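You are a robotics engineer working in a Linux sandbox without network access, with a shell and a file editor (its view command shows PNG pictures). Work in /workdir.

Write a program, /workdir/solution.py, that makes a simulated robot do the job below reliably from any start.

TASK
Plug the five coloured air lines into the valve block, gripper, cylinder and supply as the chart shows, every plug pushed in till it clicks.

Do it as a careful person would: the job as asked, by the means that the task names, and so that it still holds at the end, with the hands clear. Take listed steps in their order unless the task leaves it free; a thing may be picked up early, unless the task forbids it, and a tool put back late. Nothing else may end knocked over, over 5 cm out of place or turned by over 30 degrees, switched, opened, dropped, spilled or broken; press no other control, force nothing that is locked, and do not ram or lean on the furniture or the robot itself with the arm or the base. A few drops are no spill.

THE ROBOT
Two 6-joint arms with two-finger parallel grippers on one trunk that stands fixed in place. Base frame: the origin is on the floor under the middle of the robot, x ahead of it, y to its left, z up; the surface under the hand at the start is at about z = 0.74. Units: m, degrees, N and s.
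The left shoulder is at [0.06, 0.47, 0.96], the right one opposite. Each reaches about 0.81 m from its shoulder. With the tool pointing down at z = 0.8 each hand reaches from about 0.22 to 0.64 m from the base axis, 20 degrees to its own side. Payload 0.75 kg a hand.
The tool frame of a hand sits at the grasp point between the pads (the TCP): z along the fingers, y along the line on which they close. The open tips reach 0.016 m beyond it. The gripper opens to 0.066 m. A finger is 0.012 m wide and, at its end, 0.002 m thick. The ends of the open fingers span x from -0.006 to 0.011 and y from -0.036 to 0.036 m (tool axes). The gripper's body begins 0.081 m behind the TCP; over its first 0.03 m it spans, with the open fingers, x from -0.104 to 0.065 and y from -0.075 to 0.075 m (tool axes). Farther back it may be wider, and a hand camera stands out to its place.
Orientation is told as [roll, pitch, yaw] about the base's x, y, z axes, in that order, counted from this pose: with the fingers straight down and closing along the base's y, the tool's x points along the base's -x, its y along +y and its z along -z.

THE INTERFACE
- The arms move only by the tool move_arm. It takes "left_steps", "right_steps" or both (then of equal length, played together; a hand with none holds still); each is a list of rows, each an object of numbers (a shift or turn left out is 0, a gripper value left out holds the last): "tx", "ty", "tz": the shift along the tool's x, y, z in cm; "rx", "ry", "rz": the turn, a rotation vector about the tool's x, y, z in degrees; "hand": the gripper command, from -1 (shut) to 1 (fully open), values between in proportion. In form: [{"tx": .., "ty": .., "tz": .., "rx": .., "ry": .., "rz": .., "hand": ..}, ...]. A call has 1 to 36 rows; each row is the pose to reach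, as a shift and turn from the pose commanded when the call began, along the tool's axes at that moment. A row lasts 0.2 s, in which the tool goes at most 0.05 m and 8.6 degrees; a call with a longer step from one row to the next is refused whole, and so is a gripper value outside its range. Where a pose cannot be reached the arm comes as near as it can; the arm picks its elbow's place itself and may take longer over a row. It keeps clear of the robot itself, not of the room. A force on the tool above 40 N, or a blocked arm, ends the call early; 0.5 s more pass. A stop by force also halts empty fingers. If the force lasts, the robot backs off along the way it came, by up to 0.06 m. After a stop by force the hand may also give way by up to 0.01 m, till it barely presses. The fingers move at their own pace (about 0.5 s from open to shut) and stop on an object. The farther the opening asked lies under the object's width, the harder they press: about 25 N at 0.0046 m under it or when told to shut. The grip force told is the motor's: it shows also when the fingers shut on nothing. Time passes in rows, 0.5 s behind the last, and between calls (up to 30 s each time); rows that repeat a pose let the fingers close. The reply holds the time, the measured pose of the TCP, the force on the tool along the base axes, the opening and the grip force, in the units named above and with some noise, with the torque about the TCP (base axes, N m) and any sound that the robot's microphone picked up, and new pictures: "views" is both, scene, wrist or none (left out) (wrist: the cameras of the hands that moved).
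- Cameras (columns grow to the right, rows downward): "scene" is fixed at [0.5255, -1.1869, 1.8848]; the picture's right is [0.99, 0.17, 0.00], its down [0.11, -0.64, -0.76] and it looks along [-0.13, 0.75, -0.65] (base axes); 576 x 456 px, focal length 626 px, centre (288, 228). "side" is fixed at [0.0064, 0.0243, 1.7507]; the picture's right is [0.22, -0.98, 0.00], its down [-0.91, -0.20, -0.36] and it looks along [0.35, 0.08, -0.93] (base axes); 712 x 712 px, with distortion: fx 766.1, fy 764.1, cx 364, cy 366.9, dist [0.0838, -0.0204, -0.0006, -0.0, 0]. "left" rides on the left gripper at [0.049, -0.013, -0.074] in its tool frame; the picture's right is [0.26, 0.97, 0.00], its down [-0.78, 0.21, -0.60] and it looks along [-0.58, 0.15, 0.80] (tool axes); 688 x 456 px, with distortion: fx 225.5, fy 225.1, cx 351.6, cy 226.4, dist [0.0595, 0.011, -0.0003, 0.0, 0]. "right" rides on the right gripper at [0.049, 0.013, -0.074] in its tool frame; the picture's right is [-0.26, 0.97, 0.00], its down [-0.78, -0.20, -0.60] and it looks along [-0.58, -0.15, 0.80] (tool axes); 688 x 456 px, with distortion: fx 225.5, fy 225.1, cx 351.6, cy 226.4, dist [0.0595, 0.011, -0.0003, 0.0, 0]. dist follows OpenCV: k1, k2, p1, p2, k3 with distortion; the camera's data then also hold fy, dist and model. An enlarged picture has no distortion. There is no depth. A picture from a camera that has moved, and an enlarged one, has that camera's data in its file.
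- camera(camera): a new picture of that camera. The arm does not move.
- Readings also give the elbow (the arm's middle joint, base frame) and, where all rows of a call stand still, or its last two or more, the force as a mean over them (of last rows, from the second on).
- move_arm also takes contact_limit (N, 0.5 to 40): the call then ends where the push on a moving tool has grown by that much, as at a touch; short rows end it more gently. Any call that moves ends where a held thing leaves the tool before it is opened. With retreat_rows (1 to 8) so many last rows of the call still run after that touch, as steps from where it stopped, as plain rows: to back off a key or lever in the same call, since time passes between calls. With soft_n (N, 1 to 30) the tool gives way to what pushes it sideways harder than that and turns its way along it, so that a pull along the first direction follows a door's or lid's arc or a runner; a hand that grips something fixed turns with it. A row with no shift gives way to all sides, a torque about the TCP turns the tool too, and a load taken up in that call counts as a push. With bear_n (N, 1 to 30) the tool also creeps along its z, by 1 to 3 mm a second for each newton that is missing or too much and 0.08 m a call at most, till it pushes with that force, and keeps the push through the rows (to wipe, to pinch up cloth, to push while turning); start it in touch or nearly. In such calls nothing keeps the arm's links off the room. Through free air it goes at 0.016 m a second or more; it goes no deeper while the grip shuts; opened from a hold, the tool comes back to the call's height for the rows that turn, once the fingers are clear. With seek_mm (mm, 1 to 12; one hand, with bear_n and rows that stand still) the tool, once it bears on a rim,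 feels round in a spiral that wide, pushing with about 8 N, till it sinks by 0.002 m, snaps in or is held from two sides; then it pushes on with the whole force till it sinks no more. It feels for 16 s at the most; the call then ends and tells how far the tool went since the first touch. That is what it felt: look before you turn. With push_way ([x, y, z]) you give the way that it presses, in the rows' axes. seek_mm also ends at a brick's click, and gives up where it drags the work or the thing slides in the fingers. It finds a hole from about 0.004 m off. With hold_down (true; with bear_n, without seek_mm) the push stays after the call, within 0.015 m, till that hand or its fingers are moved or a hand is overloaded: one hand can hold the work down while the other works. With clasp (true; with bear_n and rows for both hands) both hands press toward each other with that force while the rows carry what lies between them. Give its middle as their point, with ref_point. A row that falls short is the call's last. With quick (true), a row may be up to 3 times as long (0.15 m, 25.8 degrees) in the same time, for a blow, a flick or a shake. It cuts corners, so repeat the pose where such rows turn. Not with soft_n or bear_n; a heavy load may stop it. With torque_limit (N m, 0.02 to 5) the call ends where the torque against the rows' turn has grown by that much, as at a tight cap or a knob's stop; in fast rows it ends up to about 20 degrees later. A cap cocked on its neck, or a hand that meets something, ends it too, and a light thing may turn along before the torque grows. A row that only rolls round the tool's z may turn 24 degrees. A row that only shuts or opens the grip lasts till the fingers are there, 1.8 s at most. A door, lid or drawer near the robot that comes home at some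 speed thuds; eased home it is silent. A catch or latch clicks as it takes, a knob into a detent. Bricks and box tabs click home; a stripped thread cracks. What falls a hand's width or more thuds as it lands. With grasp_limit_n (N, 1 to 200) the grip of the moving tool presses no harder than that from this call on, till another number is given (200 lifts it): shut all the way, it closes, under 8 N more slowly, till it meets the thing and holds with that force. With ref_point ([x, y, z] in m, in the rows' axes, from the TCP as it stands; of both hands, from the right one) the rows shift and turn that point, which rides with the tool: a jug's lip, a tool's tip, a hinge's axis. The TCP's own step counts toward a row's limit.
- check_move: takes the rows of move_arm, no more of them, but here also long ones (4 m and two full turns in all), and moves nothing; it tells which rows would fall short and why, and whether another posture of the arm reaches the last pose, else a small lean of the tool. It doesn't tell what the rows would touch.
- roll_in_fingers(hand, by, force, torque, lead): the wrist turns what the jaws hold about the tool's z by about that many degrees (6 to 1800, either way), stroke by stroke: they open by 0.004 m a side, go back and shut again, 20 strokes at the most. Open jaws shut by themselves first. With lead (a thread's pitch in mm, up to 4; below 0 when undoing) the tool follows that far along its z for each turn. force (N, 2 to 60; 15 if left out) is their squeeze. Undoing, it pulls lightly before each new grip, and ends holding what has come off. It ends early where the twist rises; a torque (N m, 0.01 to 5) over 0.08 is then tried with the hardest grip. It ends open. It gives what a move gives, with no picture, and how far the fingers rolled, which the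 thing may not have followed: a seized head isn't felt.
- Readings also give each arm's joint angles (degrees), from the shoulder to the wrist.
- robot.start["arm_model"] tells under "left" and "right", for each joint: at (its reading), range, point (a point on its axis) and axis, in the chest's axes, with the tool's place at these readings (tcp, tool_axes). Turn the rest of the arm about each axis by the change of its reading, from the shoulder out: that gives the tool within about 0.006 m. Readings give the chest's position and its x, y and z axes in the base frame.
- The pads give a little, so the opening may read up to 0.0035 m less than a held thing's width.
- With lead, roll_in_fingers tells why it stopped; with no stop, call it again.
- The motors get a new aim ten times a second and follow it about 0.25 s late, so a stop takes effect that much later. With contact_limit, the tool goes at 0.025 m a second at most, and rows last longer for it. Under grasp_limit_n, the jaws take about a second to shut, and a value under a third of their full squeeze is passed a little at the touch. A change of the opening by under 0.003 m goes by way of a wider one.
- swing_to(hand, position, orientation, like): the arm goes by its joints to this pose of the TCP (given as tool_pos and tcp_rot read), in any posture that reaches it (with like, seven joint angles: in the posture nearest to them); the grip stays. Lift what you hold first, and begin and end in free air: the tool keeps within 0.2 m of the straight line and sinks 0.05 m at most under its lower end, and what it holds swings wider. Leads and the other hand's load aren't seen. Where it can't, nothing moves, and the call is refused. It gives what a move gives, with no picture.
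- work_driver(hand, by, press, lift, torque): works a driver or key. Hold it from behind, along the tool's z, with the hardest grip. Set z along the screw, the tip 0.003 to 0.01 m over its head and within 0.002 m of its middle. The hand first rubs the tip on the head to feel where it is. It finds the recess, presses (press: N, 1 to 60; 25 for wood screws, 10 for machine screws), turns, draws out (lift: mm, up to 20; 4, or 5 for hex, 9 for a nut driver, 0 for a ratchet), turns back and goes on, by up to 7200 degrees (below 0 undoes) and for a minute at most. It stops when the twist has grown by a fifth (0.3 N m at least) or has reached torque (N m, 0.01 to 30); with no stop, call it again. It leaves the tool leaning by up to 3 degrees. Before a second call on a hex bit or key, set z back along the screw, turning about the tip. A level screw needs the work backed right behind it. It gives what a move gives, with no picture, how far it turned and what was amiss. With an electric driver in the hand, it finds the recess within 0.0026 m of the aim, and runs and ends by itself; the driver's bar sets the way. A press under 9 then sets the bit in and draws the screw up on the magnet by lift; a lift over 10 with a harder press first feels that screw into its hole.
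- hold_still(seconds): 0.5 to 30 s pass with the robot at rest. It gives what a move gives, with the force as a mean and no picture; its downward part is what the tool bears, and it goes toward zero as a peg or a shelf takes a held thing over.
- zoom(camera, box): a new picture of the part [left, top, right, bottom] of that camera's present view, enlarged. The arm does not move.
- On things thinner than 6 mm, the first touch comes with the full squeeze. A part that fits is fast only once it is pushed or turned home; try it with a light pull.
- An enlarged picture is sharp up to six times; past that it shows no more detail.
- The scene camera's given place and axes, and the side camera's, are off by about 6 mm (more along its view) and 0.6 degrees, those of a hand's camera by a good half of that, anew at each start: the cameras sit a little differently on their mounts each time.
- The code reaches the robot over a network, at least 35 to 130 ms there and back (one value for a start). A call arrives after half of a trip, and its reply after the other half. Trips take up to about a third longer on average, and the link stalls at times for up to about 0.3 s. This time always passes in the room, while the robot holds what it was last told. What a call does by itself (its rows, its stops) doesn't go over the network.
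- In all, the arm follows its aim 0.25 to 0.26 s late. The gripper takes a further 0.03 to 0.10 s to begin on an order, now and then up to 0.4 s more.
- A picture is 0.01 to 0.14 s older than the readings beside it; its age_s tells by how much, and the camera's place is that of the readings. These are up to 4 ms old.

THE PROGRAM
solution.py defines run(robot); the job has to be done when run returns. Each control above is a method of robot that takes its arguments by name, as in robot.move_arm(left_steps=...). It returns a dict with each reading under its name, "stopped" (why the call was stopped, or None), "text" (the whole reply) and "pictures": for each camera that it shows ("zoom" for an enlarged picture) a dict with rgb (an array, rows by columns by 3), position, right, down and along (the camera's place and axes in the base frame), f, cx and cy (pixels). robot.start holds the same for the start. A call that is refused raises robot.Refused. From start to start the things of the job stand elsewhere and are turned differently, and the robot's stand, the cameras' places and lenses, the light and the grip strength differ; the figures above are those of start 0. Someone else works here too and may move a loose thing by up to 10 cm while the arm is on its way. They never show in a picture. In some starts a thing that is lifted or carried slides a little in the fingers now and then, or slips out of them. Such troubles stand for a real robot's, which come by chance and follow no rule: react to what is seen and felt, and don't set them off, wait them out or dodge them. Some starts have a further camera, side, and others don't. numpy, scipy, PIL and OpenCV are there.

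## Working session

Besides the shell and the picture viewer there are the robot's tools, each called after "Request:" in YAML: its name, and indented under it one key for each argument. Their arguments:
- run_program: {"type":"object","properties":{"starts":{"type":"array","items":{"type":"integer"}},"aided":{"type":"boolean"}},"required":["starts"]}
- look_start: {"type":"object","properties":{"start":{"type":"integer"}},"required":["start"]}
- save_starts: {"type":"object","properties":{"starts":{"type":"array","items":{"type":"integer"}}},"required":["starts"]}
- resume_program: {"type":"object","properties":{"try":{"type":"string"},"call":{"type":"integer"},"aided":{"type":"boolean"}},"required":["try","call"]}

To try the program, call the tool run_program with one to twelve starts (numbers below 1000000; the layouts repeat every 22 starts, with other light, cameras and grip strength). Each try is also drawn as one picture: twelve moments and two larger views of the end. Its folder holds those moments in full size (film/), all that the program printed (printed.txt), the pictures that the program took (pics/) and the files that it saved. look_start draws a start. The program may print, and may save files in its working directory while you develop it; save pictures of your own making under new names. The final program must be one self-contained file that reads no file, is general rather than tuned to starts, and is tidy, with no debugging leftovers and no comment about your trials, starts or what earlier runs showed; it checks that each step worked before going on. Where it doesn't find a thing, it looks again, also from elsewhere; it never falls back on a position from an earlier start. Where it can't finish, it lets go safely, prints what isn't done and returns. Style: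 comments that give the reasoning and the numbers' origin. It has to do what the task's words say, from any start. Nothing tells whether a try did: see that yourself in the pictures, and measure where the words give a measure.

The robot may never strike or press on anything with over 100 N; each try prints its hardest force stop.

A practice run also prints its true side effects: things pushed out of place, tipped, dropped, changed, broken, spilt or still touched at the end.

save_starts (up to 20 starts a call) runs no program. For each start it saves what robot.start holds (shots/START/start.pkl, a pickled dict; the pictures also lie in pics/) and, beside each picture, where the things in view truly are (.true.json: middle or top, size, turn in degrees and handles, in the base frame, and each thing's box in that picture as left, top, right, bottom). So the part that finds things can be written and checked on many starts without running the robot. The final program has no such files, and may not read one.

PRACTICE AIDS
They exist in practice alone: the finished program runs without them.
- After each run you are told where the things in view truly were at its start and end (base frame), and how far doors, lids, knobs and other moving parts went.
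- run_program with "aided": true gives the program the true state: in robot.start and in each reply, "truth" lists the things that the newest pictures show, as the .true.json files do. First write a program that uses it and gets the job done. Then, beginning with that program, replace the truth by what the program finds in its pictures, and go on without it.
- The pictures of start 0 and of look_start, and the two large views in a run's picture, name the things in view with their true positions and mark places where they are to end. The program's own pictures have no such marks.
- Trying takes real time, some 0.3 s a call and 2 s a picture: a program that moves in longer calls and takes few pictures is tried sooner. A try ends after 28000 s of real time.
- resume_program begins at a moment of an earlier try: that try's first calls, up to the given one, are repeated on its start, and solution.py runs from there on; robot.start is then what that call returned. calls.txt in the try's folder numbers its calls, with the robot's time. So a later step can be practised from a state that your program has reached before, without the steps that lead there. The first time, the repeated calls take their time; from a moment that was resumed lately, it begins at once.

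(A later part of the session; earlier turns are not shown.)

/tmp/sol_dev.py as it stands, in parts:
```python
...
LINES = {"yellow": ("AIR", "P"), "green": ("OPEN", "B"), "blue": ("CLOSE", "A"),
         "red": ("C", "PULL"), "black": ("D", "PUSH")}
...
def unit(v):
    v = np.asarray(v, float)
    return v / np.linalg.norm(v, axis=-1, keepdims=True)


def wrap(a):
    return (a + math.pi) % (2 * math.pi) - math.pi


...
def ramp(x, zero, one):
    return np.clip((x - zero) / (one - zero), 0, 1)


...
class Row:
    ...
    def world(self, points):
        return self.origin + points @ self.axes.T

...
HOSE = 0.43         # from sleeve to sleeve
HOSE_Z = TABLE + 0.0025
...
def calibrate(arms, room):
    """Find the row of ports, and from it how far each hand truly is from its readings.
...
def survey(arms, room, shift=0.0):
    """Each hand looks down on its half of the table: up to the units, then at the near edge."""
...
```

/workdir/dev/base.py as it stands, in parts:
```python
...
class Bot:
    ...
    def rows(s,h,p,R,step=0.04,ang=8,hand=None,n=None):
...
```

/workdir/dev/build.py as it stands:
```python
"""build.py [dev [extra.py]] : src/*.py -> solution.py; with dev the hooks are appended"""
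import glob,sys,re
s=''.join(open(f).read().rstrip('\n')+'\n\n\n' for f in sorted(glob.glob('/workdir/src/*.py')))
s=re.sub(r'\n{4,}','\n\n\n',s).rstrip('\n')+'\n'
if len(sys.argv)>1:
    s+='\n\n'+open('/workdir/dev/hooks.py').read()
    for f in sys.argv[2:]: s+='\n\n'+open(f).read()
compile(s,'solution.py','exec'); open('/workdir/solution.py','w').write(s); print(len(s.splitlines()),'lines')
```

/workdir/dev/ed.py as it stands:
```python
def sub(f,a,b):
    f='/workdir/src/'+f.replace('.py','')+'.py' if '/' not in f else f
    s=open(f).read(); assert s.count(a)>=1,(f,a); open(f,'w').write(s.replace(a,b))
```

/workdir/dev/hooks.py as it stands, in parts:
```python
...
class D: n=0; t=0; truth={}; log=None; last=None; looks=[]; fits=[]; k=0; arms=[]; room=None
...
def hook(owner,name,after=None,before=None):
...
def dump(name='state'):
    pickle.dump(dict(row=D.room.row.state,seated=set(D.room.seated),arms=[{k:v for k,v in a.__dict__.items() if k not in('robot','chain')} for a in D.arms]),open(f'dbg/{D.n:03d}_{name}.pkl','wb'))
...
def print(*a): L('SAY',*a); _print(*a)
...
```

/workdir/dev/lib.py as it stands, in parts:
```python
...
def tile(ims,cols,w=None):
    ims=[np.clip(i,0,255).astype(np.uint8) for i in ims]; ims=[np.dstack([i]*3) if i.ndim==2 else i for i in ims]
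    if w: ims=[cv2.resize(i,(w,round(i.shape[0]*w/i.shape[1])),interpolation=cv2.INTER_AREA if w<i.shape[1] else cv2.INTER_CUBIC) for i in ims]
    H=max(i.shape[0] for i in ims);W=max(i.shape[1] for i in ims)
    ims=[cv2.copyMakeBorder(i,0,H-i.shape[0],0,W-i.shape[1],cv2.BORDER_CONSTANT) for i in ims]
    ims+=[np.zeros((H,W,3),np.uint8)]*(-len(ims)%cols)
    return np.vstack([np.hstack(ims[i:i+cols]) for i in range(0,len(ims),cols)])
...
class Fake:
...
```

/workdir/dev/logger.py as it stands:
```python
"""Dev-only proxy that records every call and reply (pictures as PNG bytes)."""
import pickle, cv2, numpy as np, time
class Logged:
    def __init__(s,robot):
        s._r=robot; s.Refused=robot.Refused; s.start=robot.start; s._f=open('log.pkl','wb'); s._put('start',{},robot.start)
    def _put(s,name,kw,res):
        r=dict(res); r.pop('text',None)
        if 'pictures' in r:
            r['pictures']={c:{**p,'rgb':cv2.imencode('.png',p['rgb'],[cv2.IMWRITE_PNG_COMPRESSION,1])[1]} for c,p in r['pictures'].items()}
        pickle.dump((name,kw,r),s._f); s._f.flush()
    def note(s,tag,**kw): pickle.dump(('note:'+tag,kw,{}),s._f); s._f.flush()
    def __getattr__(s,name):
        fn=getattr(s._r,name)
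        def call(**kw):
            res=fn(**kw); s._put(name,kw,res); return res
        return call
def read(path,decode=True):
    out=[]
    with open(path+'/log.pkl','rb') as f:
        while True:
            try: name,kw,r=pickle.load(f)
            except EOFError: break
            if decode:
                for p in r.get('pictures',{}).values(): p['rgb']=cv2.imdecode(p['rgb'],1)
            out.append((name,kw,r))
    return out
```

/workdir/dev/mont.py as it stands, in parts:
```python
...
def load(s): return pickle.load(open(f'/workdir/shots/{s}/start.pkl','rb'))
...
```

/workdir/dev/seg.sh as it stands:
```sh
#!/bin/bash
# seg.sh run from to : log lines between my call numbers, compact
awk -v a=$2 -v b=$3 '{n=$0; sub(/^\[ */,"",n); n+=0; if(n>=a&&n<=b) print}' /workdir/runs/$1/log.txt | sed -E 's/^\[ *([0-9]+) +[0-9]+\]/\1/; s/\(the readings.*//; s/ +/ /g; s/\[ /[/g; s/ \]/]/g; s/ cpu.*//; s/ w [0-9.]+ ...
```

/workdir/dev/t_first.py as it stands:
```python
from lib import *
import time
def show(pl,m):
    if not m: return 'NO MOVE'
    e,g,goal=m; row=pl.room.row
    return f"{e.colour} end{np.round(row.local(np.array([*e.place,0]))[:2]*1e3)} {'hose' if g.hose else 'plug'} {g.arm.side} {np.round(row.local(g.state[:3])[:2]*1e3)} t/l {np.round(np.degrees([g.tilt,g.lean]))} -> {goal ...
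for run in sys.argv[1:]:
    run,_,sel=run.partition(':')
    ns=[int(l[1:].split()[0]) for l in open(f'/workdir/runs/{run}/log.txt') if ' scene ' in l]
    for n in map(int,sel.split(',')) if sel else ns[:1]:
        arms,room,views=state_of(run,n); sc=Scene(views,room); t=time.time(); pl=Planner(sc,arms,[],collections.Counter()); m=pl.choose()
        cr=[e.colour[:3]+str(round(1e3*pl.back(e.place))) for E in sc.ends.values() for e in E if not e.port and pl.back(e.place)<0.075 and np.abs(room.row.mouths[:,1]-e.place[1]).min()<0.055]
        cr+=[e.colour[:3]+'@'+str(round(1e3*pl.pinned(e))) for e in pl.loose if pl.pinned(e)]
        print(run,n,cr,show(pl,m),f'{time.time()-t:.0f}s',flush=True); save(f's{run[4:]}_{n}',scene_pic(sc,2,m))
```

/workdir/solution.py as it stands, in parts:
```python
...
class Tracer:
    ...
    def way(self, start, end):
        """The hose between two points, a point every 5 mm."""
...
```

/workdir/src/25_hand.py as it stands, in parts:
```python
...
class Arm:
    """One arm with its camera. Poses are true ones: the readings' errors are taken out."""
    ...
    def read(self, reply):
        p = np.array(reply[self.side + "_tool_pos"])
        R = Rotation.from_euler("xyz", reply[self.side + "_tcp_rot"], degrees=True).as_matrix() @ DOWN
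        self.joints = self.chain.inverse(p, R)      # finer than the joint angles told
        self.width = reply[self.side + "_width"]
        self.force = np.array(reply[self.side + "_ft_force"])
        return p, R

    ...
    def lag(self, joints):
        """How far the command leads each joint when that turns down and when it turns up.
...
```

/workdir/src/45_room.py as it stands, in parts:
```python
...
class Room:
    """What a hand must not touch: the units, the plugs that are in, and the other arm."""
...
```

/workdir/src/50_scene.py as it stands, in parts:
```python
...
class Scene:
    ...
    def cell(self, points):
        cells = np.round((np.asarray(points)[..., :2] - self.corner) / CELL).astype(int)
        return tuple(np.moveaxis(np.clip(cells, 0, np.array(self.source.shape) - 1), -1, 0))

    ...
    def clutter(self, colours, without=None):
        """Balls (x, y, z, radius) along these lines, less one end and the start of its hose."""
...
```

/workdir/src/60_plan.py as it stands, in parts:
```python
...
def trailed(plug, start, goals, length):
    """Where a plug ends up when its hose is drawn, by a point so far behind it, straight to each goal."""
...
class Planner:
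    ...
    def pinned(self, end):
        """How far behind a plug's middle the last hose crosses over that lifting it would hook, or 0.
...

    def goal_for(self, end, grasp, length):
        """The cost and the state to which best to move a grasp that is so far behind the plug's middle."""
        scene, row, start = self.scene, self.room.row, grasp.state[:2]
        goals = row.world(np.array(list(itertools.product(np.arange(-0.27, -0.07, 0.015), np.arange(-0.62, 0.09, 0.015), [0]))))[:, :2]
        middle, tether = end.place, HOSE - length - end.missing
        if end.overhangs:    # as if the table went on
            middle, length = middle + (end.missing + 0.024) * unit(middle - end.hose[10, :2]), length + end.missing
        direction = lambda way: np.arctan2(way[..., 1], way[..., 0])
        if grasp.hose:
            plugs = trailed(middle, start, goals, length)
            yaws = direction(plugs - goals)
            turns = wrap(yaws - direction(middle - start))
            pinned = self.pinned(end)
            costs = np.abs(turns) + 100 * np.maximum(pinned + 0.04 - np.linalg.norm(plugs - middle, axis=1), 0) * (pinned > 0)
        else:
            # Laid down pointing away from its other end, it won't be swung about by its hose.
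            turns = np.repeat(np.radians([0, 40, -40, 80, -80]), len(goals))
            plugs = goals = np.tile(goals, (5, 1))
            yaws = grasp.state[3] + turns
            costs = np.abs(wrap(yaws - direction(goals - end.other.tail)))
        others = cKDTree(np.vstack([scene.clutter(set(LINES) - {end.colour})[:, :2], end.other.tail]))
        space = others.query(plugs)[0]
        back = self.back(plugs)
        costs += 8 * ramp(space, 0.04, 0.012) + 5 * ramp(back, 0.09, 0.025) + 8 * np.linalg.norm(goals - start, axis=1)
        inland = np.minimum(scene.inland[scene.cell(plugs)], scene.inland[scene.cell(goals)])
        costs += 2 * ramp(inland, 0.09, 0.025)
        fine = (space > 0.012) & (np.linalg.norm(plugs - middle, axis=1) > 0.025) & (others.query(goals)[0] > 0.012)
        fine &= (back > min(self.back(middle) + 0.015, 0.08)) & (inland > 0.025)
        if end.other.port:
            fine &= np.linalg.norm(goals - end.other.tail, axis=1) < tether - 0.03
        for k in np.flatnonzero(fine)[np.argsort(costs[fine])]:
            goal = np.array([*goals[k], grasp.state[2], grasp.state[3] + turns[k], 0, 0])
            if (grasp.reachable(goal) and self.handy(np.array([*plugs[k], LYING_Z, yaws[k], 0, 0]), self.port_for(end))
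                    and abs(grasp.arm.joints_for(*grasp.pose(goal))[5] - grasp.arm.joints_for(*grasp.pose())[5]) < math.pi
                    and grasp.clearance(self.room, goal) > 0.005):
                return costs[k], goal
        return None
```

View /workdir/v/a.png

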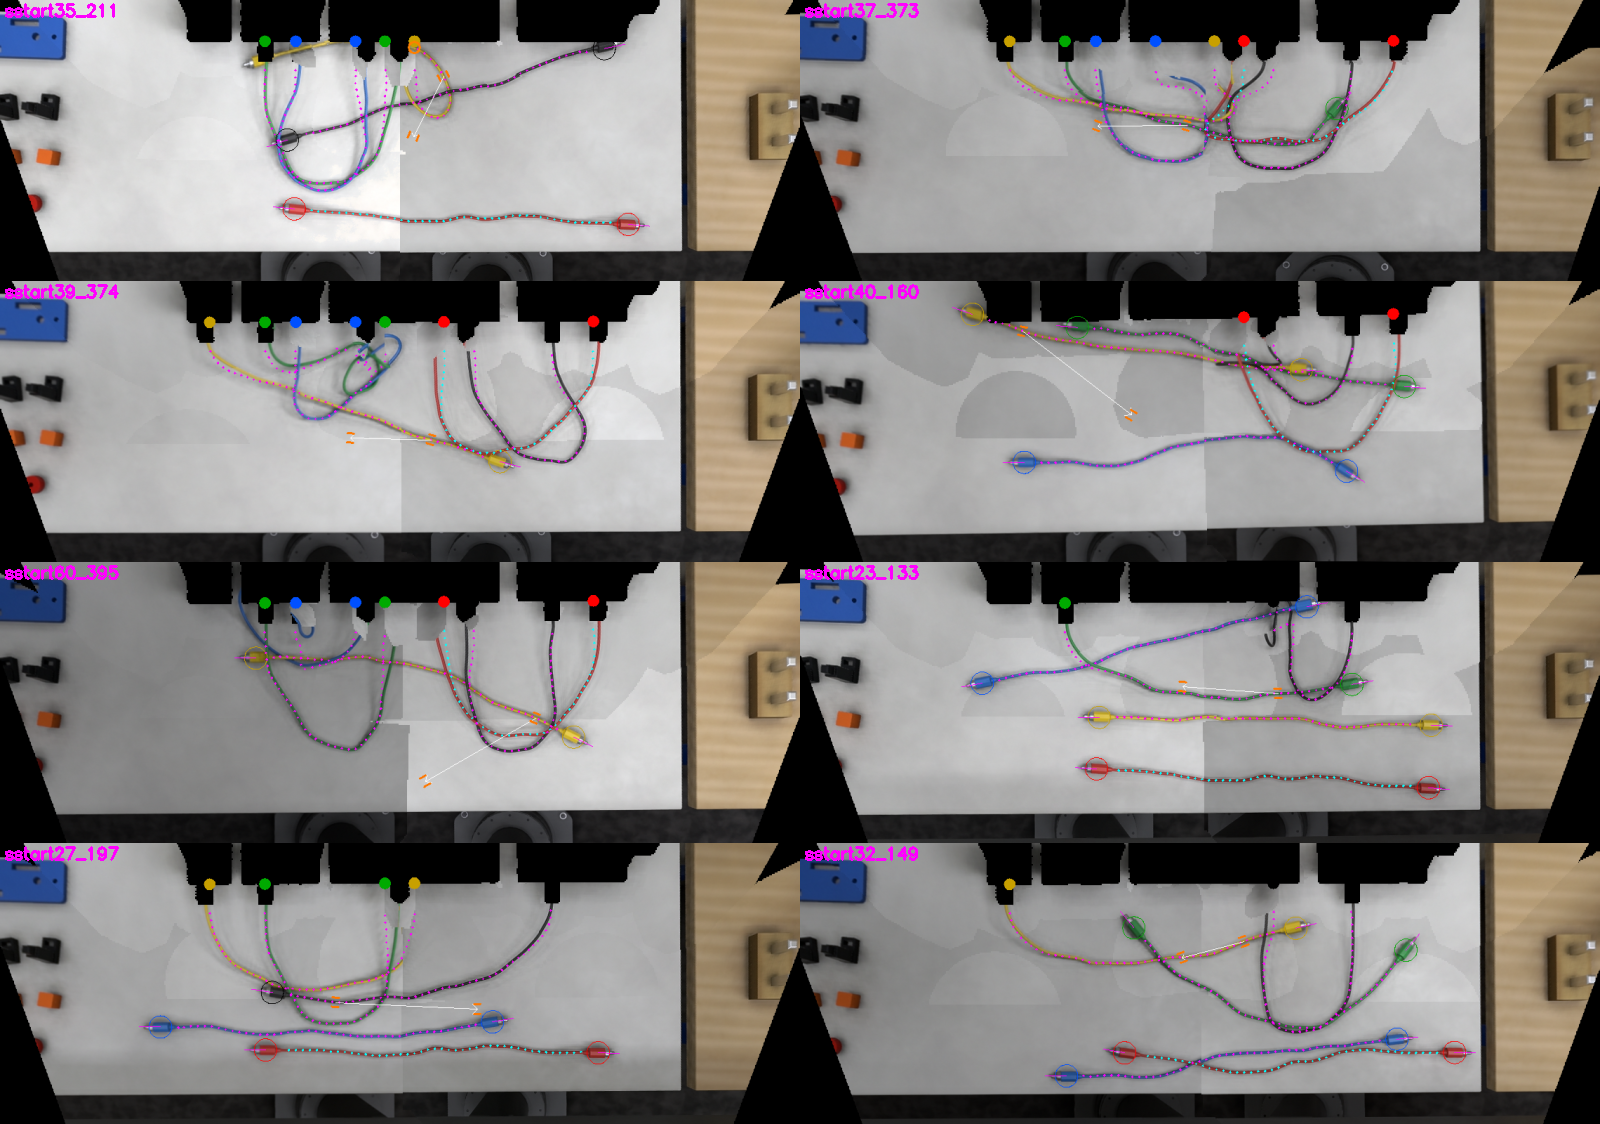

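```bash
cd /workdir/dev && python3 - <<'EOF'
from ed import sub
s=open('/workdir/src/60_plan.py').read()
a=s.index('    def goal_for(self, end, grasp, length):')
s=s[:a]+'''    def goal_for(self, end, grasp, length):
        """The cost and the state to which best to move a grasp that is so far behind the plug's middle."""
        scene, start = self.scene, grasp.state[:2]
        goals = self.room.row.world(np.array(list(itertools.product(np.arange(-0.27, -0.07, 0.015), np.arange(-0.62, 0.09, 0.015), [0]))))[:, :2]
        middle, tether = end.place, HOSE - length - end.missing
        if end.overhangs:    # as if the table went on
            middle, length = middle + (end.missing + 0.024) * unit(middle - end.hose[10, :2]), length + end.missing
        balls = np.vstack([scene.clutter(set(LINES) - {end.colour})[:, :3], [*end.other.tail, HOSE_Z]])
        others = cKDTree(balls[:, :2])
        direction = lambda way: np.arctan2(way[..., 1], way[..., 0])
        if grasp.hose:
            plugs = trailed(middle, start, goals, length)
            yaws = direction(plugs - goals)
            turns = wrap(yaws - direction(middle - start))
            # Dragged over another hose it would hook that, and a raised one would catch on the fingers.
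            apart, nearest = others.query(start + np.linspace(0.1, 1, 25)[:, None, None] * (goals - start))
            costs = np.abs(turns) + ((apart < 0.008) * (3 + 12 * ramp(balls[nearest, 2] - HOSE_Z, 0.005, 0.02))).max(0)
            if self.pinned(end):
                costs += 100 * np.maximum(self.pinned(end) + 0.04 - np.linalg.norm(plugs - middle, axis=1), 0)
        else:
            # Laid down pointing away from its other end, it won't be swung about by its hose.
            turns = np.repeat(np.radians([0, 40, -40, 80, -80]), len(goals))
            plugs = goals = np.tile(goals, (5, 1))
            yaws = grasp.state[3] + turns
            costs = np.abs(wrap(yaws - direction(goals - end.other.tail)))
        space, back = others.query(plugs)[0], self.back(plugs)
        inland = np.minimum(scene.inland[scene.cell(plugs)], scene.inland[scene.cell(goals)])
        costs += 8 * ramp(space, 0.04, 0.012) + 5 * ramp(back, 0.09, 0.025) + 2 * ramp(inland, 0.09, 0.025)
        costs += 8 * np.linalg.norm(goals - start, axis=1)
        fine = (space > 0.012) & (np.linalg.norm(plugs - middle, axis=1) > 0.025) & (others.query(goals)[0] > 0.012)
        fine &= (back > min(self.back(middle) + 0.015, 0.08)) & (inland > 0.025)
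        if end.other.port:
            fine &= np.linalg.norm(goals - end.other.tail, axis=1) < tether - 0.03
'''+s[s.index('        for k in np.flatnonzero(fine)[np.argsort(costs[fine])]:'):]
open('/workdir/src/60_plan.py','w').write(s)
EOF
python3 t_first.py 023_start35:211 023_start37:280,373 023_start39:374 023_start40:44,160 023_start41:275 023_start60:395 022_start23:133 022_start27:197 022_start31:163,224 022_start32:149 022_start36:310; cd ..; python3 dev/build.py dev
```

```text
023_start35 211 ['yel9', 'bla10'] yellow end[  -9. -291.] hose right [ -49. -333.] t/l [20.  0.] -> [-135. -290.] 0s
023_start37 280 ['gre37', 'gre5', 'gre@25'] green end[ -37. -487.] hose right [ -33. -443.] t/l [  5. -12.] -> [-135. -380.] 1s
023_start37 373 ['gre@59'] green end[ -96. -466.] hose left [-124. -267.] t/l [20. 22.] -> [-120. -155.] 0s
023_start39 374 ['yel@47'] yellow end[-199. -413.] hose left [-168. -315.] t/l [ 5. 12.] -> [-165. -200.] 0s
023_start40 44 ['yel57', 'gre10', 'bla40', 'bla@59'] green end[-10. -96.] hose left [ -23. -244.] t/l [  5. -22.] -> [-255. -335.] 1s
023_start40 160 ['yel-13', 'gre9', 'gre@25', 'yel@23', 'gre@85'] yellow end[13. 53.] hose left [-12. -17.] t/l [ 20. -22.] -> [-135. -170.] 1s
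023_start41 275 ['yel45', 'yel@37', 'yel@81'] yellow end[ -45. -101.] hose left [ -47. -177.] t/l [  5. -12.] -> [-225. -260.] 1s
023_start60 395 ['yel@25', 'yel@31'] yellow end[-194. -517.] hose right [-166. -463.] t/l [5. 0.] -> [-255. -305.] 1s
022_start23 133 ['blu8', 'gre@27'] green end[-119. -487.] hose right [-131. -381.] t/l [5. 0.] -> [-120. -245.] 1s
022_start27 197 ['bla@29'] black end[-154.  -88.] hose right [-162. -268.] t/l [20.  0.] -> [-165. -470.] 1s
022_start31 163 ['yel59', 'yel27', 'yel@107', 'gre@41'] yellow end[ -27. -117.] hose left [ -28. -162.] t/l [  5. -12.] -> [-105. -200.] 1s
022_start31 224 ['gre@35'] red end[-257. -586.] plug right [-257. -586.] t/l [ 20. -10.] -> PULL 0s
022_start32 149 ['yel64', 'gre63', 'yel@33'] yellow end[ -64. -407.] hose left [ -83. -333.] t/l [5. 0.] -> [-105. -245.] 1s
022_start36 310 ['blu@59'] blue end[-204. -453.] hose left [-196. -335.] t/l [5. 0.] -> [-210. -200.] 1s
1722 lines
```

```bash
cd /workdir && dev/seg.sh 023_start34 80 112 | cut -c1-100; dev/seg.sh 023_start34 358 424 | grep -vE "   at| at " | cut -c1-110
```

```text
80 settle [-0.9 0.9 0.2] F [5.5 -2. -1.1]
81 grip 0.00 -> 13.10 tip z 4.32 F [0.4 0.2 0.]
83 hold share 0.61 [0.2 0.1 -11.] [-0. 20.8 -0.] vs truth [-0.4 -1.2 1.2]
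86 hold share 0.73 [0.3 0. -11.1] [0.1 20.4 22.5] vs truth [-1.6 0.2 2.3]
86 port D fit 0.96 [1.5 -0.1 0.7]
87 settle [0.6 0.6 -1.] F [-11.8 12.4 3.3]
87 push from [-3.4 0.5 -1.] [0.2 0.2 -0.]
88 at [-2.3 -2.5 -2.] F [-15.1 12.5 4.3]
89 at [-2.9 6.3 -4.1] F [15.4 -14.8 -8.3]
90 at [-1.9 -2.1 2.3] F [-15. 14.3 4.8]
91 at [-1.8 7.9 -4.] F [15.2 -15.1 -8.1]
92 at [-0.1 4.9 -5.8] F [-15. 13.8 2.1]
93 at [7.1 7.9 -4.4] F [-21.9 18.8 2.8]
94 STOP stopped in row 1 (left hand): the force on the tool passed its limit at 40 N 
94 at [6.7 6.6 -10.5] F [10.1 -9.5 -2.8]
95 at [6.6 6.8 -11.1] F [7.3 -6.1 -4.3]
95 pushed False
98 hold share 0.70 [0.1 0. -11.] [0.2 19.3 44.5] vs truth [-1.5 -0.5 1.6]
98 port D fit 0.95 [1.5 -0.4 0.8]
101 settle [-0.2 0.5 -1.1] F [14.6 -12.2 -8.9]
101 push from [-4.2 0.5 -1.1] [-0.1 0.2 0.]
102 at [0.6 -0.4 2.4] F [-16.4 15.1 7.4]
103 at [-5.1 -0.4 -0.4] F [15. -11.5 -8.]
104 at [0.1 -1. 1.7] F [-14.8 13.1 7.5]
105 at [-4.8 1.5 -3.4] F [13.7 -11.4 -9.2]
106 at [0.4 -1.8 0.9] F [-16.4 12.7 6.]
107 at [2.3 -2. 1.] F [-15.9 10.1 7.]
108 at [3.4 -2.4 -0.8] F [-25.5 14. 7.4]
109 at [3.5 -2.6 -1.] F [-13.6 2.6 3.6]
110 at [3.7 -2.6 -1.2] F [-15. 0.3 2.3]
111 at [3.8 -2.4 -1.3] F [-21.2 2. 2.6]
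112 STOP stopped in row 1 (left hand): the arm was blocked; the commanded pose is now the measured o
112 at [3.7 -2.9 -1.5] F [0.4 0.5 -0.1]
358 hold share 0.61 [0.3 0.1 -11.6] [0. 29.6 0.2] vs truth [-1.2 -2.9 1.]
361 hold share 0.73 [0.3 0. -11.7] [0.2 28.1 0.4] vs truth [-3.4 -0.8 2.9]
361 port C fit 0.95 [1.7 0.4 1.]
363 settle [-0.2 0. -0.7] F [-11.7 14.2 2.7]
363 push from [-4.2 0. -0.7] [-0.1 0.2 0.3]
368 pushed False
371 hold share 0.56 [0.3 -0.1 -11.4] [0.4 25.3 0.5] vs truth [-2.4 -1.3 2.]
371 port C fit 0.91 [1.2 0.6 0.6]
375 settle [0.2 0.5 -0.4] F [6.9 -9.4 -7.6]
375 push from [-3.8 0.4 -0.4] [0.1 0.1 -0.1]
383 pushed False
386 hold share 0.65 [0.1 -0.2 -11.2] [0.5 23.5 0.4] vs truth [-2.7 -0.6 2.6]
386 port C fit 0.95 [1.7 0.6 0.9]
390 settle [0.6 1.1 0.4] F [3.4 -3.6 -6.6]
390 push from [-3.4 1. 0.4] [0. -0. 0.3]
398 pushed False
401 hold share 0.75 [-0.1 0. -11.1] [0.4 24.5 -0.3] vs truth [-2.6 -0.1 2.4]
401 port C fit 0.96 [1.2 0.4 0.6]
404 settle [-0.2 -0.9 -0.9] F [12.6 -15.4 -6.8]
404 push from [-4.2 -0.9 -0.9] [-0.1 -0. -0.2]
416 STOP stopped in row 1 (left hand): the arm was blocked; the commanded pose is now the measured one
417 pushed False
423 grip 22.00 -> 22.30 tip z 8.84 F [-3.4 6.6 4.1]
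423 SAY Trying again, as the red plug did not click into C.
```

```bash
cd /workdir && sed -n '86,90p' runs/023_start34/calls.txt | cut -c1-420; cat dev/pushes.py | head -30; cat src/10_arm.py | sed -n 25,83p
```

```text
86 138.4 s zoom
87 139.7 s move_arm
88 140.6 s move_arm
89 141.6 s move_arm
90 142.5 s move_arm
import re,sys,numpy as np
for run in sys.argv[1:]:
    out=[]; cur=[]; hold=''
    for l in open(f'/workdir/runs/{run}/log.txt'):
        if 'hold share' in l: hold=re.search(r'\[([^\]]*)\] \[',l[12:]).group(1).split()
        if ' port ' in l and 'seat' not in l: port=l.split('port')[1].split()[0]
        if 'push from' in l: cur=[]
        m=re.search(r'   at \[([^\]]*)\] F \[([^\]]*)\]',l)
        if m: cur.append((np.array(m.group(1).split(),float),np.array(m.group(2).split(),float)))
        if 'pushed' in l: out.append(f"{port}:{'ok' if 'True' in l else 'NO'}{len(cur)-1}({cur[-1][0][0]:.0f},{-cur[-1][1][0]:.0f}N,z{float(hold[2]):.0f})")
    print(run[4:],' '.join(out))
    v = np.asarray(v, float)
    return v / np.linalg.norm(v, axis=-1, keepdims=True)


def wrap(a):
    return (a + math.pi) % (2 * math.pi) - math.pi


DOWN = np.diag([-1.0, 1.0, -1.0])   # the tool's axes with the fingers straight down


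def attitude(yaw, tilt=0.0, lean=0.0):
    """Tool axes for a plug that points along yaw: the fingers slant toward its tip by tilt,
    and the hand leans about the plug's axis, to the plug's right, by lean (radians)."""
    return rz(yaw) @ rx(lean) @ ry(-tilt) @ DOWN


class Chain:
    """Kinematics of one arm: waist, shoulder, elbow and a wrist whose three axes meet."""

    def __init__(self, model, chest):
        used = [0, 1, 3, 4, 5, 6]    # the third of the seven joints is fixed
        point = np.array(model["point"])[used]
        at = np.radians(model["at"])[used]
        mirror = np.sign(model["axis"][0][2])
        self.sign = np.array([mirror, 1, 1, mirror, 1, mirror])
        self.range = np.radians(model["range"])[used]
        self.shoulder = point[1] + chest
        upper = point[2] - point[1]
        self.upper = np.linalg.norm(upper)
        self.fore = np.linalg.norm(point[4] - point[2])
        self.hand = np.linalg.norm(np.array(model["tcp"]) - point[4])
        out = rz(mirror * at[0]).T @ upper
        self.bend = math.atan2(out[0], out[2]) - at[1]   # the upper arm's slant at reading 0

    def forward(self, q):
        a = q * self.sign
        waist = rz(a[0])
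        fore = waist @ ry(a[1] + a[2])
        R = fore @ rz(a[3]) @ ry(a[4]) @ rz(a[5])
        elbow = self.shoulder + self.upper * (waist @ ry(a[1] + self.bend))[:, 2]
        return elbow + self.fore * fore[:, 2] + self.hand * R[:, 2], R

    def stretch(self, p, R):
        """How far the wrist is from the shoulder, as a share of the straight arm."""
        return np.linalg.norm(p - self.hand * R[:, 2] - self.shoulder) / (self.upper + self.fore)

    def inverse(self, p, R):
        """Elbow-up joints for a pose; out of reach, those of the straight arm."""
        w = p - self.hand * R[:, 2] - self.shoulder
        waist = math.atan2(w[1], w[0])
        d = min(np.linalg.norm(w), self.upper + self.fore - 1e-6)
        inner = math.acos(np.clip((self.upper ** 2 + d * d - self.fore ** 2) / (2 * self.upper * d), -1, 1))
        outer = math.acos(np.clip((self.fore ** 2 + d * d - self.upper ** 2) / (2 * self.fore * d), -1, 1))
        line = math.atan2(math.hypot(w[0], w[1]), w[2])
        shoulder, fore = line - inner - self.bend, line + outer
        M = (rz(waist) @ ry(fore)).T @ R
        return self.sign * [waist, shoulder, fore - shoulder, math.atan2(M[1, 2], M[0, 2]),
                            math.acos(np.clip(M[2, 2], -1, 1)), math.atan2(M[2, 1], -M[2, 0])]
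```

```bash
cd /workdir && cat >> dev/hooks.py <<'EOF'
def _c0(arm,aims,width=None,**k): D.c0=arm.aim.copy(),arm.joints.copy()
def _c1(r,arm,aims,width=None,**k):
    with open('cmds.pkl','ab') as f: pickle.dump(dict(n=D.n,side=arm.side,aim0=D.c0[0],j0=D.c0[1],aims=np.array(aims),aim=arm.aim.copy(),j=arm.joints.copy(),F=arm.force,T=D.last[arm.side+'_ft_torque'],stop=r,push=bool(D.push),width=arm.width),f)
hook(Arm,'command',_c1,_c0)
EOF
cat > dev/x_cal.py <<'EOF'
def _run(robot):
    arms, room = [Arm(robot, side) for side in ("left", "right")], Room()
    calibrate(arms, room)
    survey(arms, room)
EOF
python3 dev/build.py dev dev/x_cal.py
```

```text
1732 lines
```

Request:
run_program:
  starts: [34,35,37,22]
  aided: true

```text
start 34: the program ran to its end; ended at 79 s after 44 calls; force stops 0; side effects: none; picture: runs/024_start34/film.png
truly, at the start (base frame, m): red air line middle [0.297, 0.005, 0.743]; red hose plug middle [0.289, 0.242, 0.747], turned -7.0 degrees; red hose plug middle [0.305, -0.232, 0.747], turned -7.0 degrees; blue air line middle [0.358, 0.13, 0.743]; blue hose plug middle [0.372, 0.366, 0.747], turned -12.0 degrees; blue hose plug middle [0.342, -0.107, 0.747], turned -12.0 degrees; yellow air line middle [0.471, 0.181, 0.743]; yellow hose plug middle [0.497, 0.416, 0.747], turned -19.0 degrees; yellow hose plug middle [0.437, -0.053, 0.747], turned -18.0 degrees; black air line middle [0.479, -0.026, 0.744]; black hose plug middle [0.431, 0.202, 0.747], turned -66.0 degrees; black hose plug middle [0.498, -0.261, 0.747], turned 4.0 degrees; green air line middle [0.515, 0.036, 0.744]; green hose plug middle [0.544, 0.271, 0.747], turned 173.0 degrees; green hose plug middle [0.523, -0.199, 0.747],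 turned 9.0 degrees; model finger middle [0.405, -0.45, 0.769], turned -90.0 degrees
truly, at the end (base frame, m): red air line middle [0.297, 0.005, 0.743]; red hose plug middle [0.289, 0.242, 0.747], turned -7.0 degrees; red hose plug middle [0.305, -0.232, 0.747], turned -7.0 degrees; blue air line middle [0.358, 0.13, 0.743]; blue hose plug middle [0.372, 0.366, 0.747], turned -12.0 degrees; blue hose plug middle [0.342, -0.107, 0.747], turned -12.0 degrees; yellow air line middle [0.471, 0.181, 0.743]; yellow hose plug middle [0.497, 0.416, 0.747], turned -19.0 degrees; yellow hose plug middle [0.437, -0.053, 0.747], turned -18.0 degrees; black air line middle [0.479, -0.026, 0.744]; black hose plug middle [0.431, 0.202, 0.747], turned -66.0 degrees; black hose plug middle [0.498, -0.261, 0.747], turned 4.0 degrees; green air line middle [0.515, 0.036, 0.744]; green hose plug middle [0.544, 0.271, 0.747], turned 173.0 degrees; green hose plug middle [0.523, -0.199, 0.747], turned 9.0 degrees; model forearm middle [0.491, -0.544, 0.922], turned to 120.0 degrees (shut 0.0, open 120.0)
truly, parts that move: model forearm turns from 0 (shut) to 120 (open) degrees: 120 at the start, 120 to 120 on the way, 120 at the end

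start 35: the program ran to its end; ended at 76 s after 44 calls; force stops 0; side effects: none; picture: runs/024_start35/film.png
truly, at the start (base frame, m): red air line middle [0.303, -0.065, 0.743]; red hose plug middle [0.314, 0.172, 0.747], turned -12.0 degrees; red hose plug middle [0.292, -0.302, 0.747], turned -10.0 degrees; blue air line middle [0.352, 0.124, 0.743]; blue hose plug middle [0.414, 0.353, 0.747], turned -23.0 degrees; blue hose plug middle [0.288, -0.105, 0.747], turned -104.0 degrees; yellow air line middle [0.523, -0.052, 0.743]; yellow hose plug middle [0.542, 0.184, 0.747], turned -13.0 degrees; yellow hose plug middle [0.496, -0.287, 0.747], turned -11.0 degrees; black air line middle [0.479, -0.044, 0.744]; black hose plug middle [0.411, 0.183, 0.747], turned 6.0 degrees; black hose plug middle [0.543, -0.272, 0.747], turned -5.0 degrees; green air line middle [0.487, 0.055, 0.744]; green hose plug middle [0.492, 0.292, 0.747], turned -10.0 degrees; green hose plug middle [0.469, -0.182, 0.747], turned -98.0 degrees; model finger middle [0.405, -0.5, 0.769], turned -90.0 degrees
truly, at the end (base frame, m): red air line middle [0.303, -0.065, 0.743]; red hose plug middle [0.314, 0.172, 0.747], turned -12.0 degrees; red hose plug middle [0.292, -0.302, 0.747], turned -10.0 degrees; blue air line middle [0.352, 0.124, 0.743]; blue hose plug middle [0.414, 0.353, 0.747], turned -23.0 degrees; blue hose plug middle [0.288, -0.105, 0.747], turned -104.0 degrees; yellow air line middle [0.523, -0.052, 0.743]; yellow hose plug middle [0.542, 0.184, 0.747], turned -13.0 degrees; yellow hose plug middle [0.496, -0.287, 0.747], turned -11.0 degrees; black air line middle [0.479, -0.044, 0.744]; black hose plug middle [0.411, 0.183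, 0.747], turned 6.0 degrees; black hose plug middle [0.543, -0.272, 0.747], turned -5.0 degrees; green air line middle [0.487, 0.055, 0.744]; green hose plug middle [0.492, 0.292, 0.747], turned -10.0 degrees; green hose plug middle [0.469, -0.182, 0.747], turned -98.0 degrees; model forearm middle [0.491, -0.594, 0.922], turned to 120.0 degrees (shut 0.0, open 120.0)
truly, parts that move: model forearm turns from 0 (shut) to 120 (open) degrees: 120 at the start, 120 to 120 on the way, 120 at the end

start 37: the program ran to its end; ended at 79 s after 44 calls; force stops 0; side effects: none; picture: runs/024_start37/film.png
truly, at the start (base frame, m): red air line middle [0.296, -0.003, 0.743]; red hose plug middle [0.287, 0.226, 0.747], turned -23.0 degrees; red hose plug middle [0.323, -0.233, 0.747], turned -10.0 degrees; blue air line middle [0.308, 0.149, 0.744]; blue hose plug middle [0.316, 0.385, 0.747], turned -10.0 degrees; blue hose plug middle [0.278, -0.086, 0.747], turned -100.0 degrees; yellow air line middle [0.479, 0.206, 0.744]; yellow hose plug middle [0.417, 0.435, 0.747], turned 12.0 degrees; yellow hose plug middle [0.549, -0.02, 0.747], turned -68.0 degrees; black air line middle [0.443, 0.041, 0.743]; black hose plug middle [0.441, 0.278, 0.747], turned -7.0 degrees; black hose plug middle [0.446, -0.196, 0.747], turned -7.0 degrees; green air line middle [0.533, 0.142, 0.743]; green hose plug middle [0.547, 0.378, 0.747], turned -10.0 degrees; green hose plug middle [0.517, -0.094, 0.747], turned 2.0 degrees; finger tip middle [0.387, 0.615, 0.749], turned -100.0 degrees
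truly, at the end (base frame, m): red air line middle [0.296, -0.003, 0.743]; red hose plug middle [0.287, 0.226, 0.747], turned -23.0 degrees; red hose plug middle [0.323, -0.233, 0.747], turned -10.0 degrees; blue air line middle [0.308, 0.149, 0.744]; blue hose plug middle [0.316, 0.385, 0.747], turned -10.0 degrees; blue hose plug middle [0.278, -0.086, 0.747], turned -100.0 degrees; yellow air line middle [0.479, 0.206, 0.744]; yellow hose plug middle [0.417, 0.435, 0.747], turned 12.0 degrees; yellow hose plug middle [0.549, -0.02, 0.747], turned -68.0 degrees; black air line middle [0.443, 0.041, 0.743]; black hose plug middle [0.441, 0.278, 0.747], turned -7.0 degrees; black hose plug middle [0.446, -0.196, 0.747], turned -7.0 degrees; green air line middle [0.533, 0.142, 0.743]; green hose plug middle [0.547, 0.378, 0.747], turned -10.0 degrees; green hose plug middle [0.517, -0.094, 0.747], turned 2.0 degrees; model forearm middle [0.491, -0.494, 0.922], turned to 120.0 degrees (shut 0.0, open 120.0)
truly, parts that move: model forearm turns from 0 (shut) to 120 (open) degrees: 120 at the start, 120 to 120 on the way, 120 at the end

start 22: the program ran to its end; ended at 77 s after 44 calls; force stops 0; side effects: none; picture: runs/024_start22/film.png
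truly, at the start (base frame, m): red air line middle [0.243, 0.086, 0.743]; red hose plug middle [0.259, 0.322, 0.747], turned -13.0 degrees; red hose plug middle [0.227, -0.151, 0.747], turned -12.0 degrees; blue air line middle [0.32, 0.213, 0.743]; blue hose plug middle [0.339, 0.45, 0.747], turned -12.0 degrees; blue hose plug middle [0.301, -0.023, 0.747], turned -13.0 degrees; yellow air line middle [0.411, 0.201, 0.743]; yellow hose plug middle [0.373, 0.436, 0.747], turned 4.0 degrees; yellow hose plug middle [0.45, -0.033, 0.747], turned 5.0 degrees; black air line middle [0.441, 0.01, 0.743]; black hose plug middle [0.451, 0.247, 0.747], turned -6.0 degrees; black hose plug middle [0.424, -0.227, 0.747], turned -11.0 degrees; green air line middle [0.468, 0.162, 0.743]; green hose plug middle [0.442, 0.397, 0.747], turned -3.0 degrees; green hose plug middle [0.494, -0.074, 0.747], turned -2.0 degrees; model finger middle [0.355, -0.4, 0.769], turned -90.0 degrees
truly, at the end (base frame, m): red air line middle [0.243, 0.086, 0.743]; red hose plug middle [0.259, 0.322, 0.747], turned -13.0 degrees; red hose plug middle [0.227, -0.151, 0.747], turned -12.0 degrees; blue air line middle [0.32, 0.213, 0.743]; blue hose plug middle [0.339, 0.45, 0.747], turned -12.0 degrees; blue hose plug middle [0.301, -0.023, 0.747], turned -13.0 degrees; yellow air line middle [0.411, 0.201, 0.743]; yellow hose plug middle [0.373, 0.436, 0.747], turned 4.0 degrees; yellow hose plug middle [0.45, -0.033, 0.747], turned 5.0 degrees; black air line middle [0.441, 0.01, 0.743]; black hose plug middle [0.451, 0.247, 0.747], turned -6.0 degrees; black hose plug middle [0.424, -0.227, 0.747], turned -11.0 degrees; green air line middle [0.468, 0.162, 0.743]; green hose plug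 middle [0.442, 0.397, 0.747], turned -3.0 degrees; green hose plug middle [0.494, -0.074, 0.747], turned -2.0 degrees; model forearm middle [0.441, -0.494, 0.922], turned to 120.0 degrees (shut 0.0, open 120.0)
truly, parts that move: model forearm turns from 0 (shut) to 120 (open) degrees: 120 at the start, 120 to 120 on the way, 120 at the end
```

```bash
cd /workdir/dev && cat > fr.py <<'EOF'
from lib import *
def cmds(run):
    out=[]
    with open(f'/workdir/runs/{run}/cmds.pkl','rb') as f:
        while 1:
            try: out.append(pickle.load(f))
            except EOFError: return out
if __name__=='__main__':
  fk=Fake(pickle.load(open('/workdir/shots/0/start.pkl','rb')))
  for run in sys.argv[1:]:
    C=cmds(run)
    for side in('left','right'):
        a=Arm(fk,side); rows=[[] for _ in range(6)]; off=np.zeros(6); last=None
        for c in [c for c in C if c['side']==side]:
            if last is not None: off+=c['aim0']-last      # undo my corrections of the estimate
            last=c['aim']
            if len(c['aims'])<3 or c['stop']: continue
            d=c['aims'][-1]-c['aims'][-3]; dn,up=a.lag(c['j'])
            for j in range(6):
                if abs(d[j])>math.radians(0.8): rows[j].append((np.sign(d[j]),np.degrees((c['aim']-c['j']-(dn+up)/2)[j]),np.degrees((up-dn)[j]/2),np.degrees(off[j])))
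        s=''
        for j in range(6):
            r=np.array(rows[j]); y=r[:,1]-r[:,3]; A=np.c_[r[:,0],np.ones(len(r))]; x=np.linalg.lstsq(A,y,rcond=None)[0]
            s+=f' | {x[0]:.2f}({r[:,2].mean():.2f})~{np.std(y-A@x):.2f}'
        print(run[4:],side[0],s)
EOF
python3 fr.py 024_start{34,35,37,22}
```

```text
start34 l  | 0.26(0.15)~0.27 | 0.49(0.62)~0.34 | 0.29(0.50)~0.33 | 0.16(0.22)~1.01 | -0.01(0.30)~0.35 | 0.33(0.17)~0.82
start34 r  | -0.12(0.15)~0.22 | 0.66(0.69)~0.35 | 0.34(0.50)~0.41 | 0.06(0.22)~0.45 | 0.12(0.30)~0.26 | -0.23(0.17)~0.46
start35 l  | 0.28(0.15)~0.23 | 0.56(0.65)~0.23 | 0.45(0.50)~0.44 | 0.13(0.22)~0.38 | 0.10(0.30)~0.35 | 0.44(0.17)~0.19
start35 r  | -0.01(0.15)~0.16 | 0.61(0.68)~0.32 | 0.32(0.50)~0.40 | 0.03(0.22)~0.42 | 0.21(0.30)~0.36 | 0.04(0.17)~0.37
start37 l  | 0.22(0.15)~0.30 | 0.51(0.63)~0.34 | 0.36(0.50)~0.34 | 0.10(0.22)~0.72 | 0.07(0.30)~0.37 | 0.55(0.17)~0.72
start37 r  | -0.02(0.15)~0.23 | 0.67(0.72)~0.28 | 0.26(0.50)~0.38 | 0.14(0.22)~0.29 | 0.06(0.30)~0.29 | 0.05(0.17)~0.29
start22 l  | 0.24(0.15)~0.29 | 0.51(0.62)~0.29 | 0.45(0.50)~0.24 | 0.08(0.22)~1.12 | 0.37(0.30)~0.25 | 0.48(0.17)~0.91
start22 r  | -0.02(0.15)~0.32 | 0.70(0.69)~0.33 | 0.39(0.50)~0.47 | 0.24(0.22)~0.24 | 0.28(0.30)~0.29 | 0.03(0.17)~0.52
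```

```bash
cd /workdir && python3 dev/pushes.py 023_start{34,35,37,39,40,41,42,60} | cut -c1-420; dev/seg.sh 023_start40 86 93 | cut -c1-100;  dev/seg.sh 023_start41 116 125 | cut -c1-100
```

```text
start34 PUSH:ok5(11,-0N,z-12) D:NO7(7,-7N,z-11) D:NO11(4,1N,z-11) D:ok8(7,-9N,z-10) OPEN:ok3(8,-1N,z-11) B:ok4(8,-10N,z-14) AIR:ok5(8,-1N,z-13) P:ok11(9,3N,z-17) PULL:ok8(11,-4N,z-11) C:NO4(4,-1N,z-12) C:NO7(-2,3N,z-11) C:NO7(2,-16N,z-11) C:NO12(4,-3N,z-11) C:ok10(6,-7N,z-11) CLOSE:NO3(-1,-0N,z-11) CLOSE:ok5(8,-5N,z-11) A:ok5(7,-3N,z-13)
start35 OPEN:ok6(7,2N,z-15) B:ok6(9,-0N,z-11) P:ok6(9,13N,z-14) CLOSE:ok7(8,-2N,z-11) A:ok11(7,-7N,z-15) D:ok8(10,1N,z-16) PUSH:ok7(10,12N,z-17) PULL:ok6(10,6N,z-11) C:ok4(10,7N,z-12)
start37 AIR:ok4(7,-2N,z-11) P:ok6(9,5N,z-17) PUSH:ok8(10,-2N,z-12) D:ok3(8,2N,z-12) PULL:ok4(9,-8N,z-11) C:ok3(7,3N,z-12) CLOSE:ok3(8,3N,z-13) A:ok4(8,2N,z-16) OPEN:ok4(8,-3N,z-20) B:ok4(8,-0N,z-16)
start39 B:ok4(9,7N,z-12) OPEN:ok4(9,-1N,z-16) CLOSE:ok4(10,8N,z-12) A:ok9(10,8N,z-17) PUSH:ok3(7,1N,z-14) D:ok6(8,-14N,z-11) PULL:ok4(8,2N,z-11) C:ok4(9,5N,z-13) AIR:ok6(10,-3N,z-11) P:ok4(10,12N,z-14)
start40 PUSH:ok5(9,2N,z-14) D:ok4(8,19N,z-13) PULL:ok4(8,2N,z-12) C:ok4(9,10N,z-12) B:ok7(8,-7N,z-15) CLOSE:ok7(10,-4N,z-12) A:ok7(11,-11N,z-18) PULL:ok4(9,6N,z-16) AIR:ok6(11,-9N,z-12) OPEN:ok5(11,-1N,z-17) P:ok6(9,4N,z-13) B:ok6(10,6N,z-12) C:ok7(9,-1N,z-15) CLOSE:ok4(10,0N,z-12) A:ok7(10,-10N,z-12)
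start41 OPEN:ok4(8,3N,z-15) B:ok6(9,-3N,z-16) D:ok5(9,10N,z-11) PUSH:ok5(11,4N,z-12) CLOSE:ok4(9,3N,z-12) A:ok4(10,-5N,z-12) P:ok5(8,-5N,z-12) PULL:ok3(8,-7N,z-11) C:ok7(9,3N,z-12)
start42 OPEN:ok5(8,1N,z-13) B:ok4(8,-1N,z-12) PUSH:ok4(10,2N,z-12) D:ok4(9,-1N,z-14) PULL:ok8(10,2N,z-13) C:ok4(10,-10N,z-11) P:ok6(8,12N,z-14) AIR:ok5(10,1N,z-13) CLOSE:ok6(9,4N,z-13) A:ok5(9,-14N,z-15)
start60 OPEN:ok4(9,3N,z-12) B:ok4(9,-8N,z-10) PUSH:ok6(11,-3N,z-12) D:NO7(3,-3N,z-9) D:ok8(6,-1N,z-8) A:NO3(1,-8N,z-14) A:ok4(8,2N,z-14) CLOSE:NO3(-1,-1N,z-12) CLOSE:ok4(8,-6N,z-12) PULL:ok7(9,-2N,z-12) C:ok9(8,2N,z-12) P:ok7(7,0N,z-16) AIR:ok4(9,-1N,z-14)
86 settle [0.5 0.8 -0.6] F [-13.9 13.8 4.5]
86 push from [-3.5 0.7 -0.6] [0.1 0.3 0.]
87 at [-0.2 -1.3 -0.4] F [-16.8 15.9 5.7]
88 at [2.4 -0.9 -0.3] F [-21.3 17. 6.2]
89 at [4.2 -1.3 -1.] F [-26.6 19.1 6.6]
90 heard snap
90 at [7.3 -0.9 -1.] F [-21.7 10.9 3.9]
91 at [7.6 -1.7 -0.3] F [-18.8 19.6 3.7]
91 pushed True
92 grip 24.00 -> 23.90 tip z 38.57 F [0.1 0.8 0.1]
116 hold share 0.64 [1.3 0.1 -10.9] [-0.1 20.9 -0.5] vs truth [1.7 0.6 0.4]
116 port D fit 0.96 [0.2 1.7 0.1]
117 settle [0.7 0.8 -1.2] F [-11.1 10.3 5.1]
117 push from [-3.3 0.8 -1.2] [0.4 0.1 -0.2]
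118 at [1.4 -0.7 -0.9] F [-14.3 11.7 5.3]
119 at [3.3 -0.5 -0.4] F [-16.9 10.3 5.5]
120 at [5.5 -0.9 -0.6] F [-25. 14.3 8.7]
121 at [6.1 -0.9 -0.8] F [-24.5 12.7 7.7]
122 heard snap
122 at [8.7 -0.4 -0.8] F [-16.9 4.5 1.1]
123 at [8.6 -0.4 -0.3] F [-10.3 8.7 0.7]
123 pushed True
124 grip 24.00 -> 24.30 tip z 36.52 F [0. 0.3 1.3]
```

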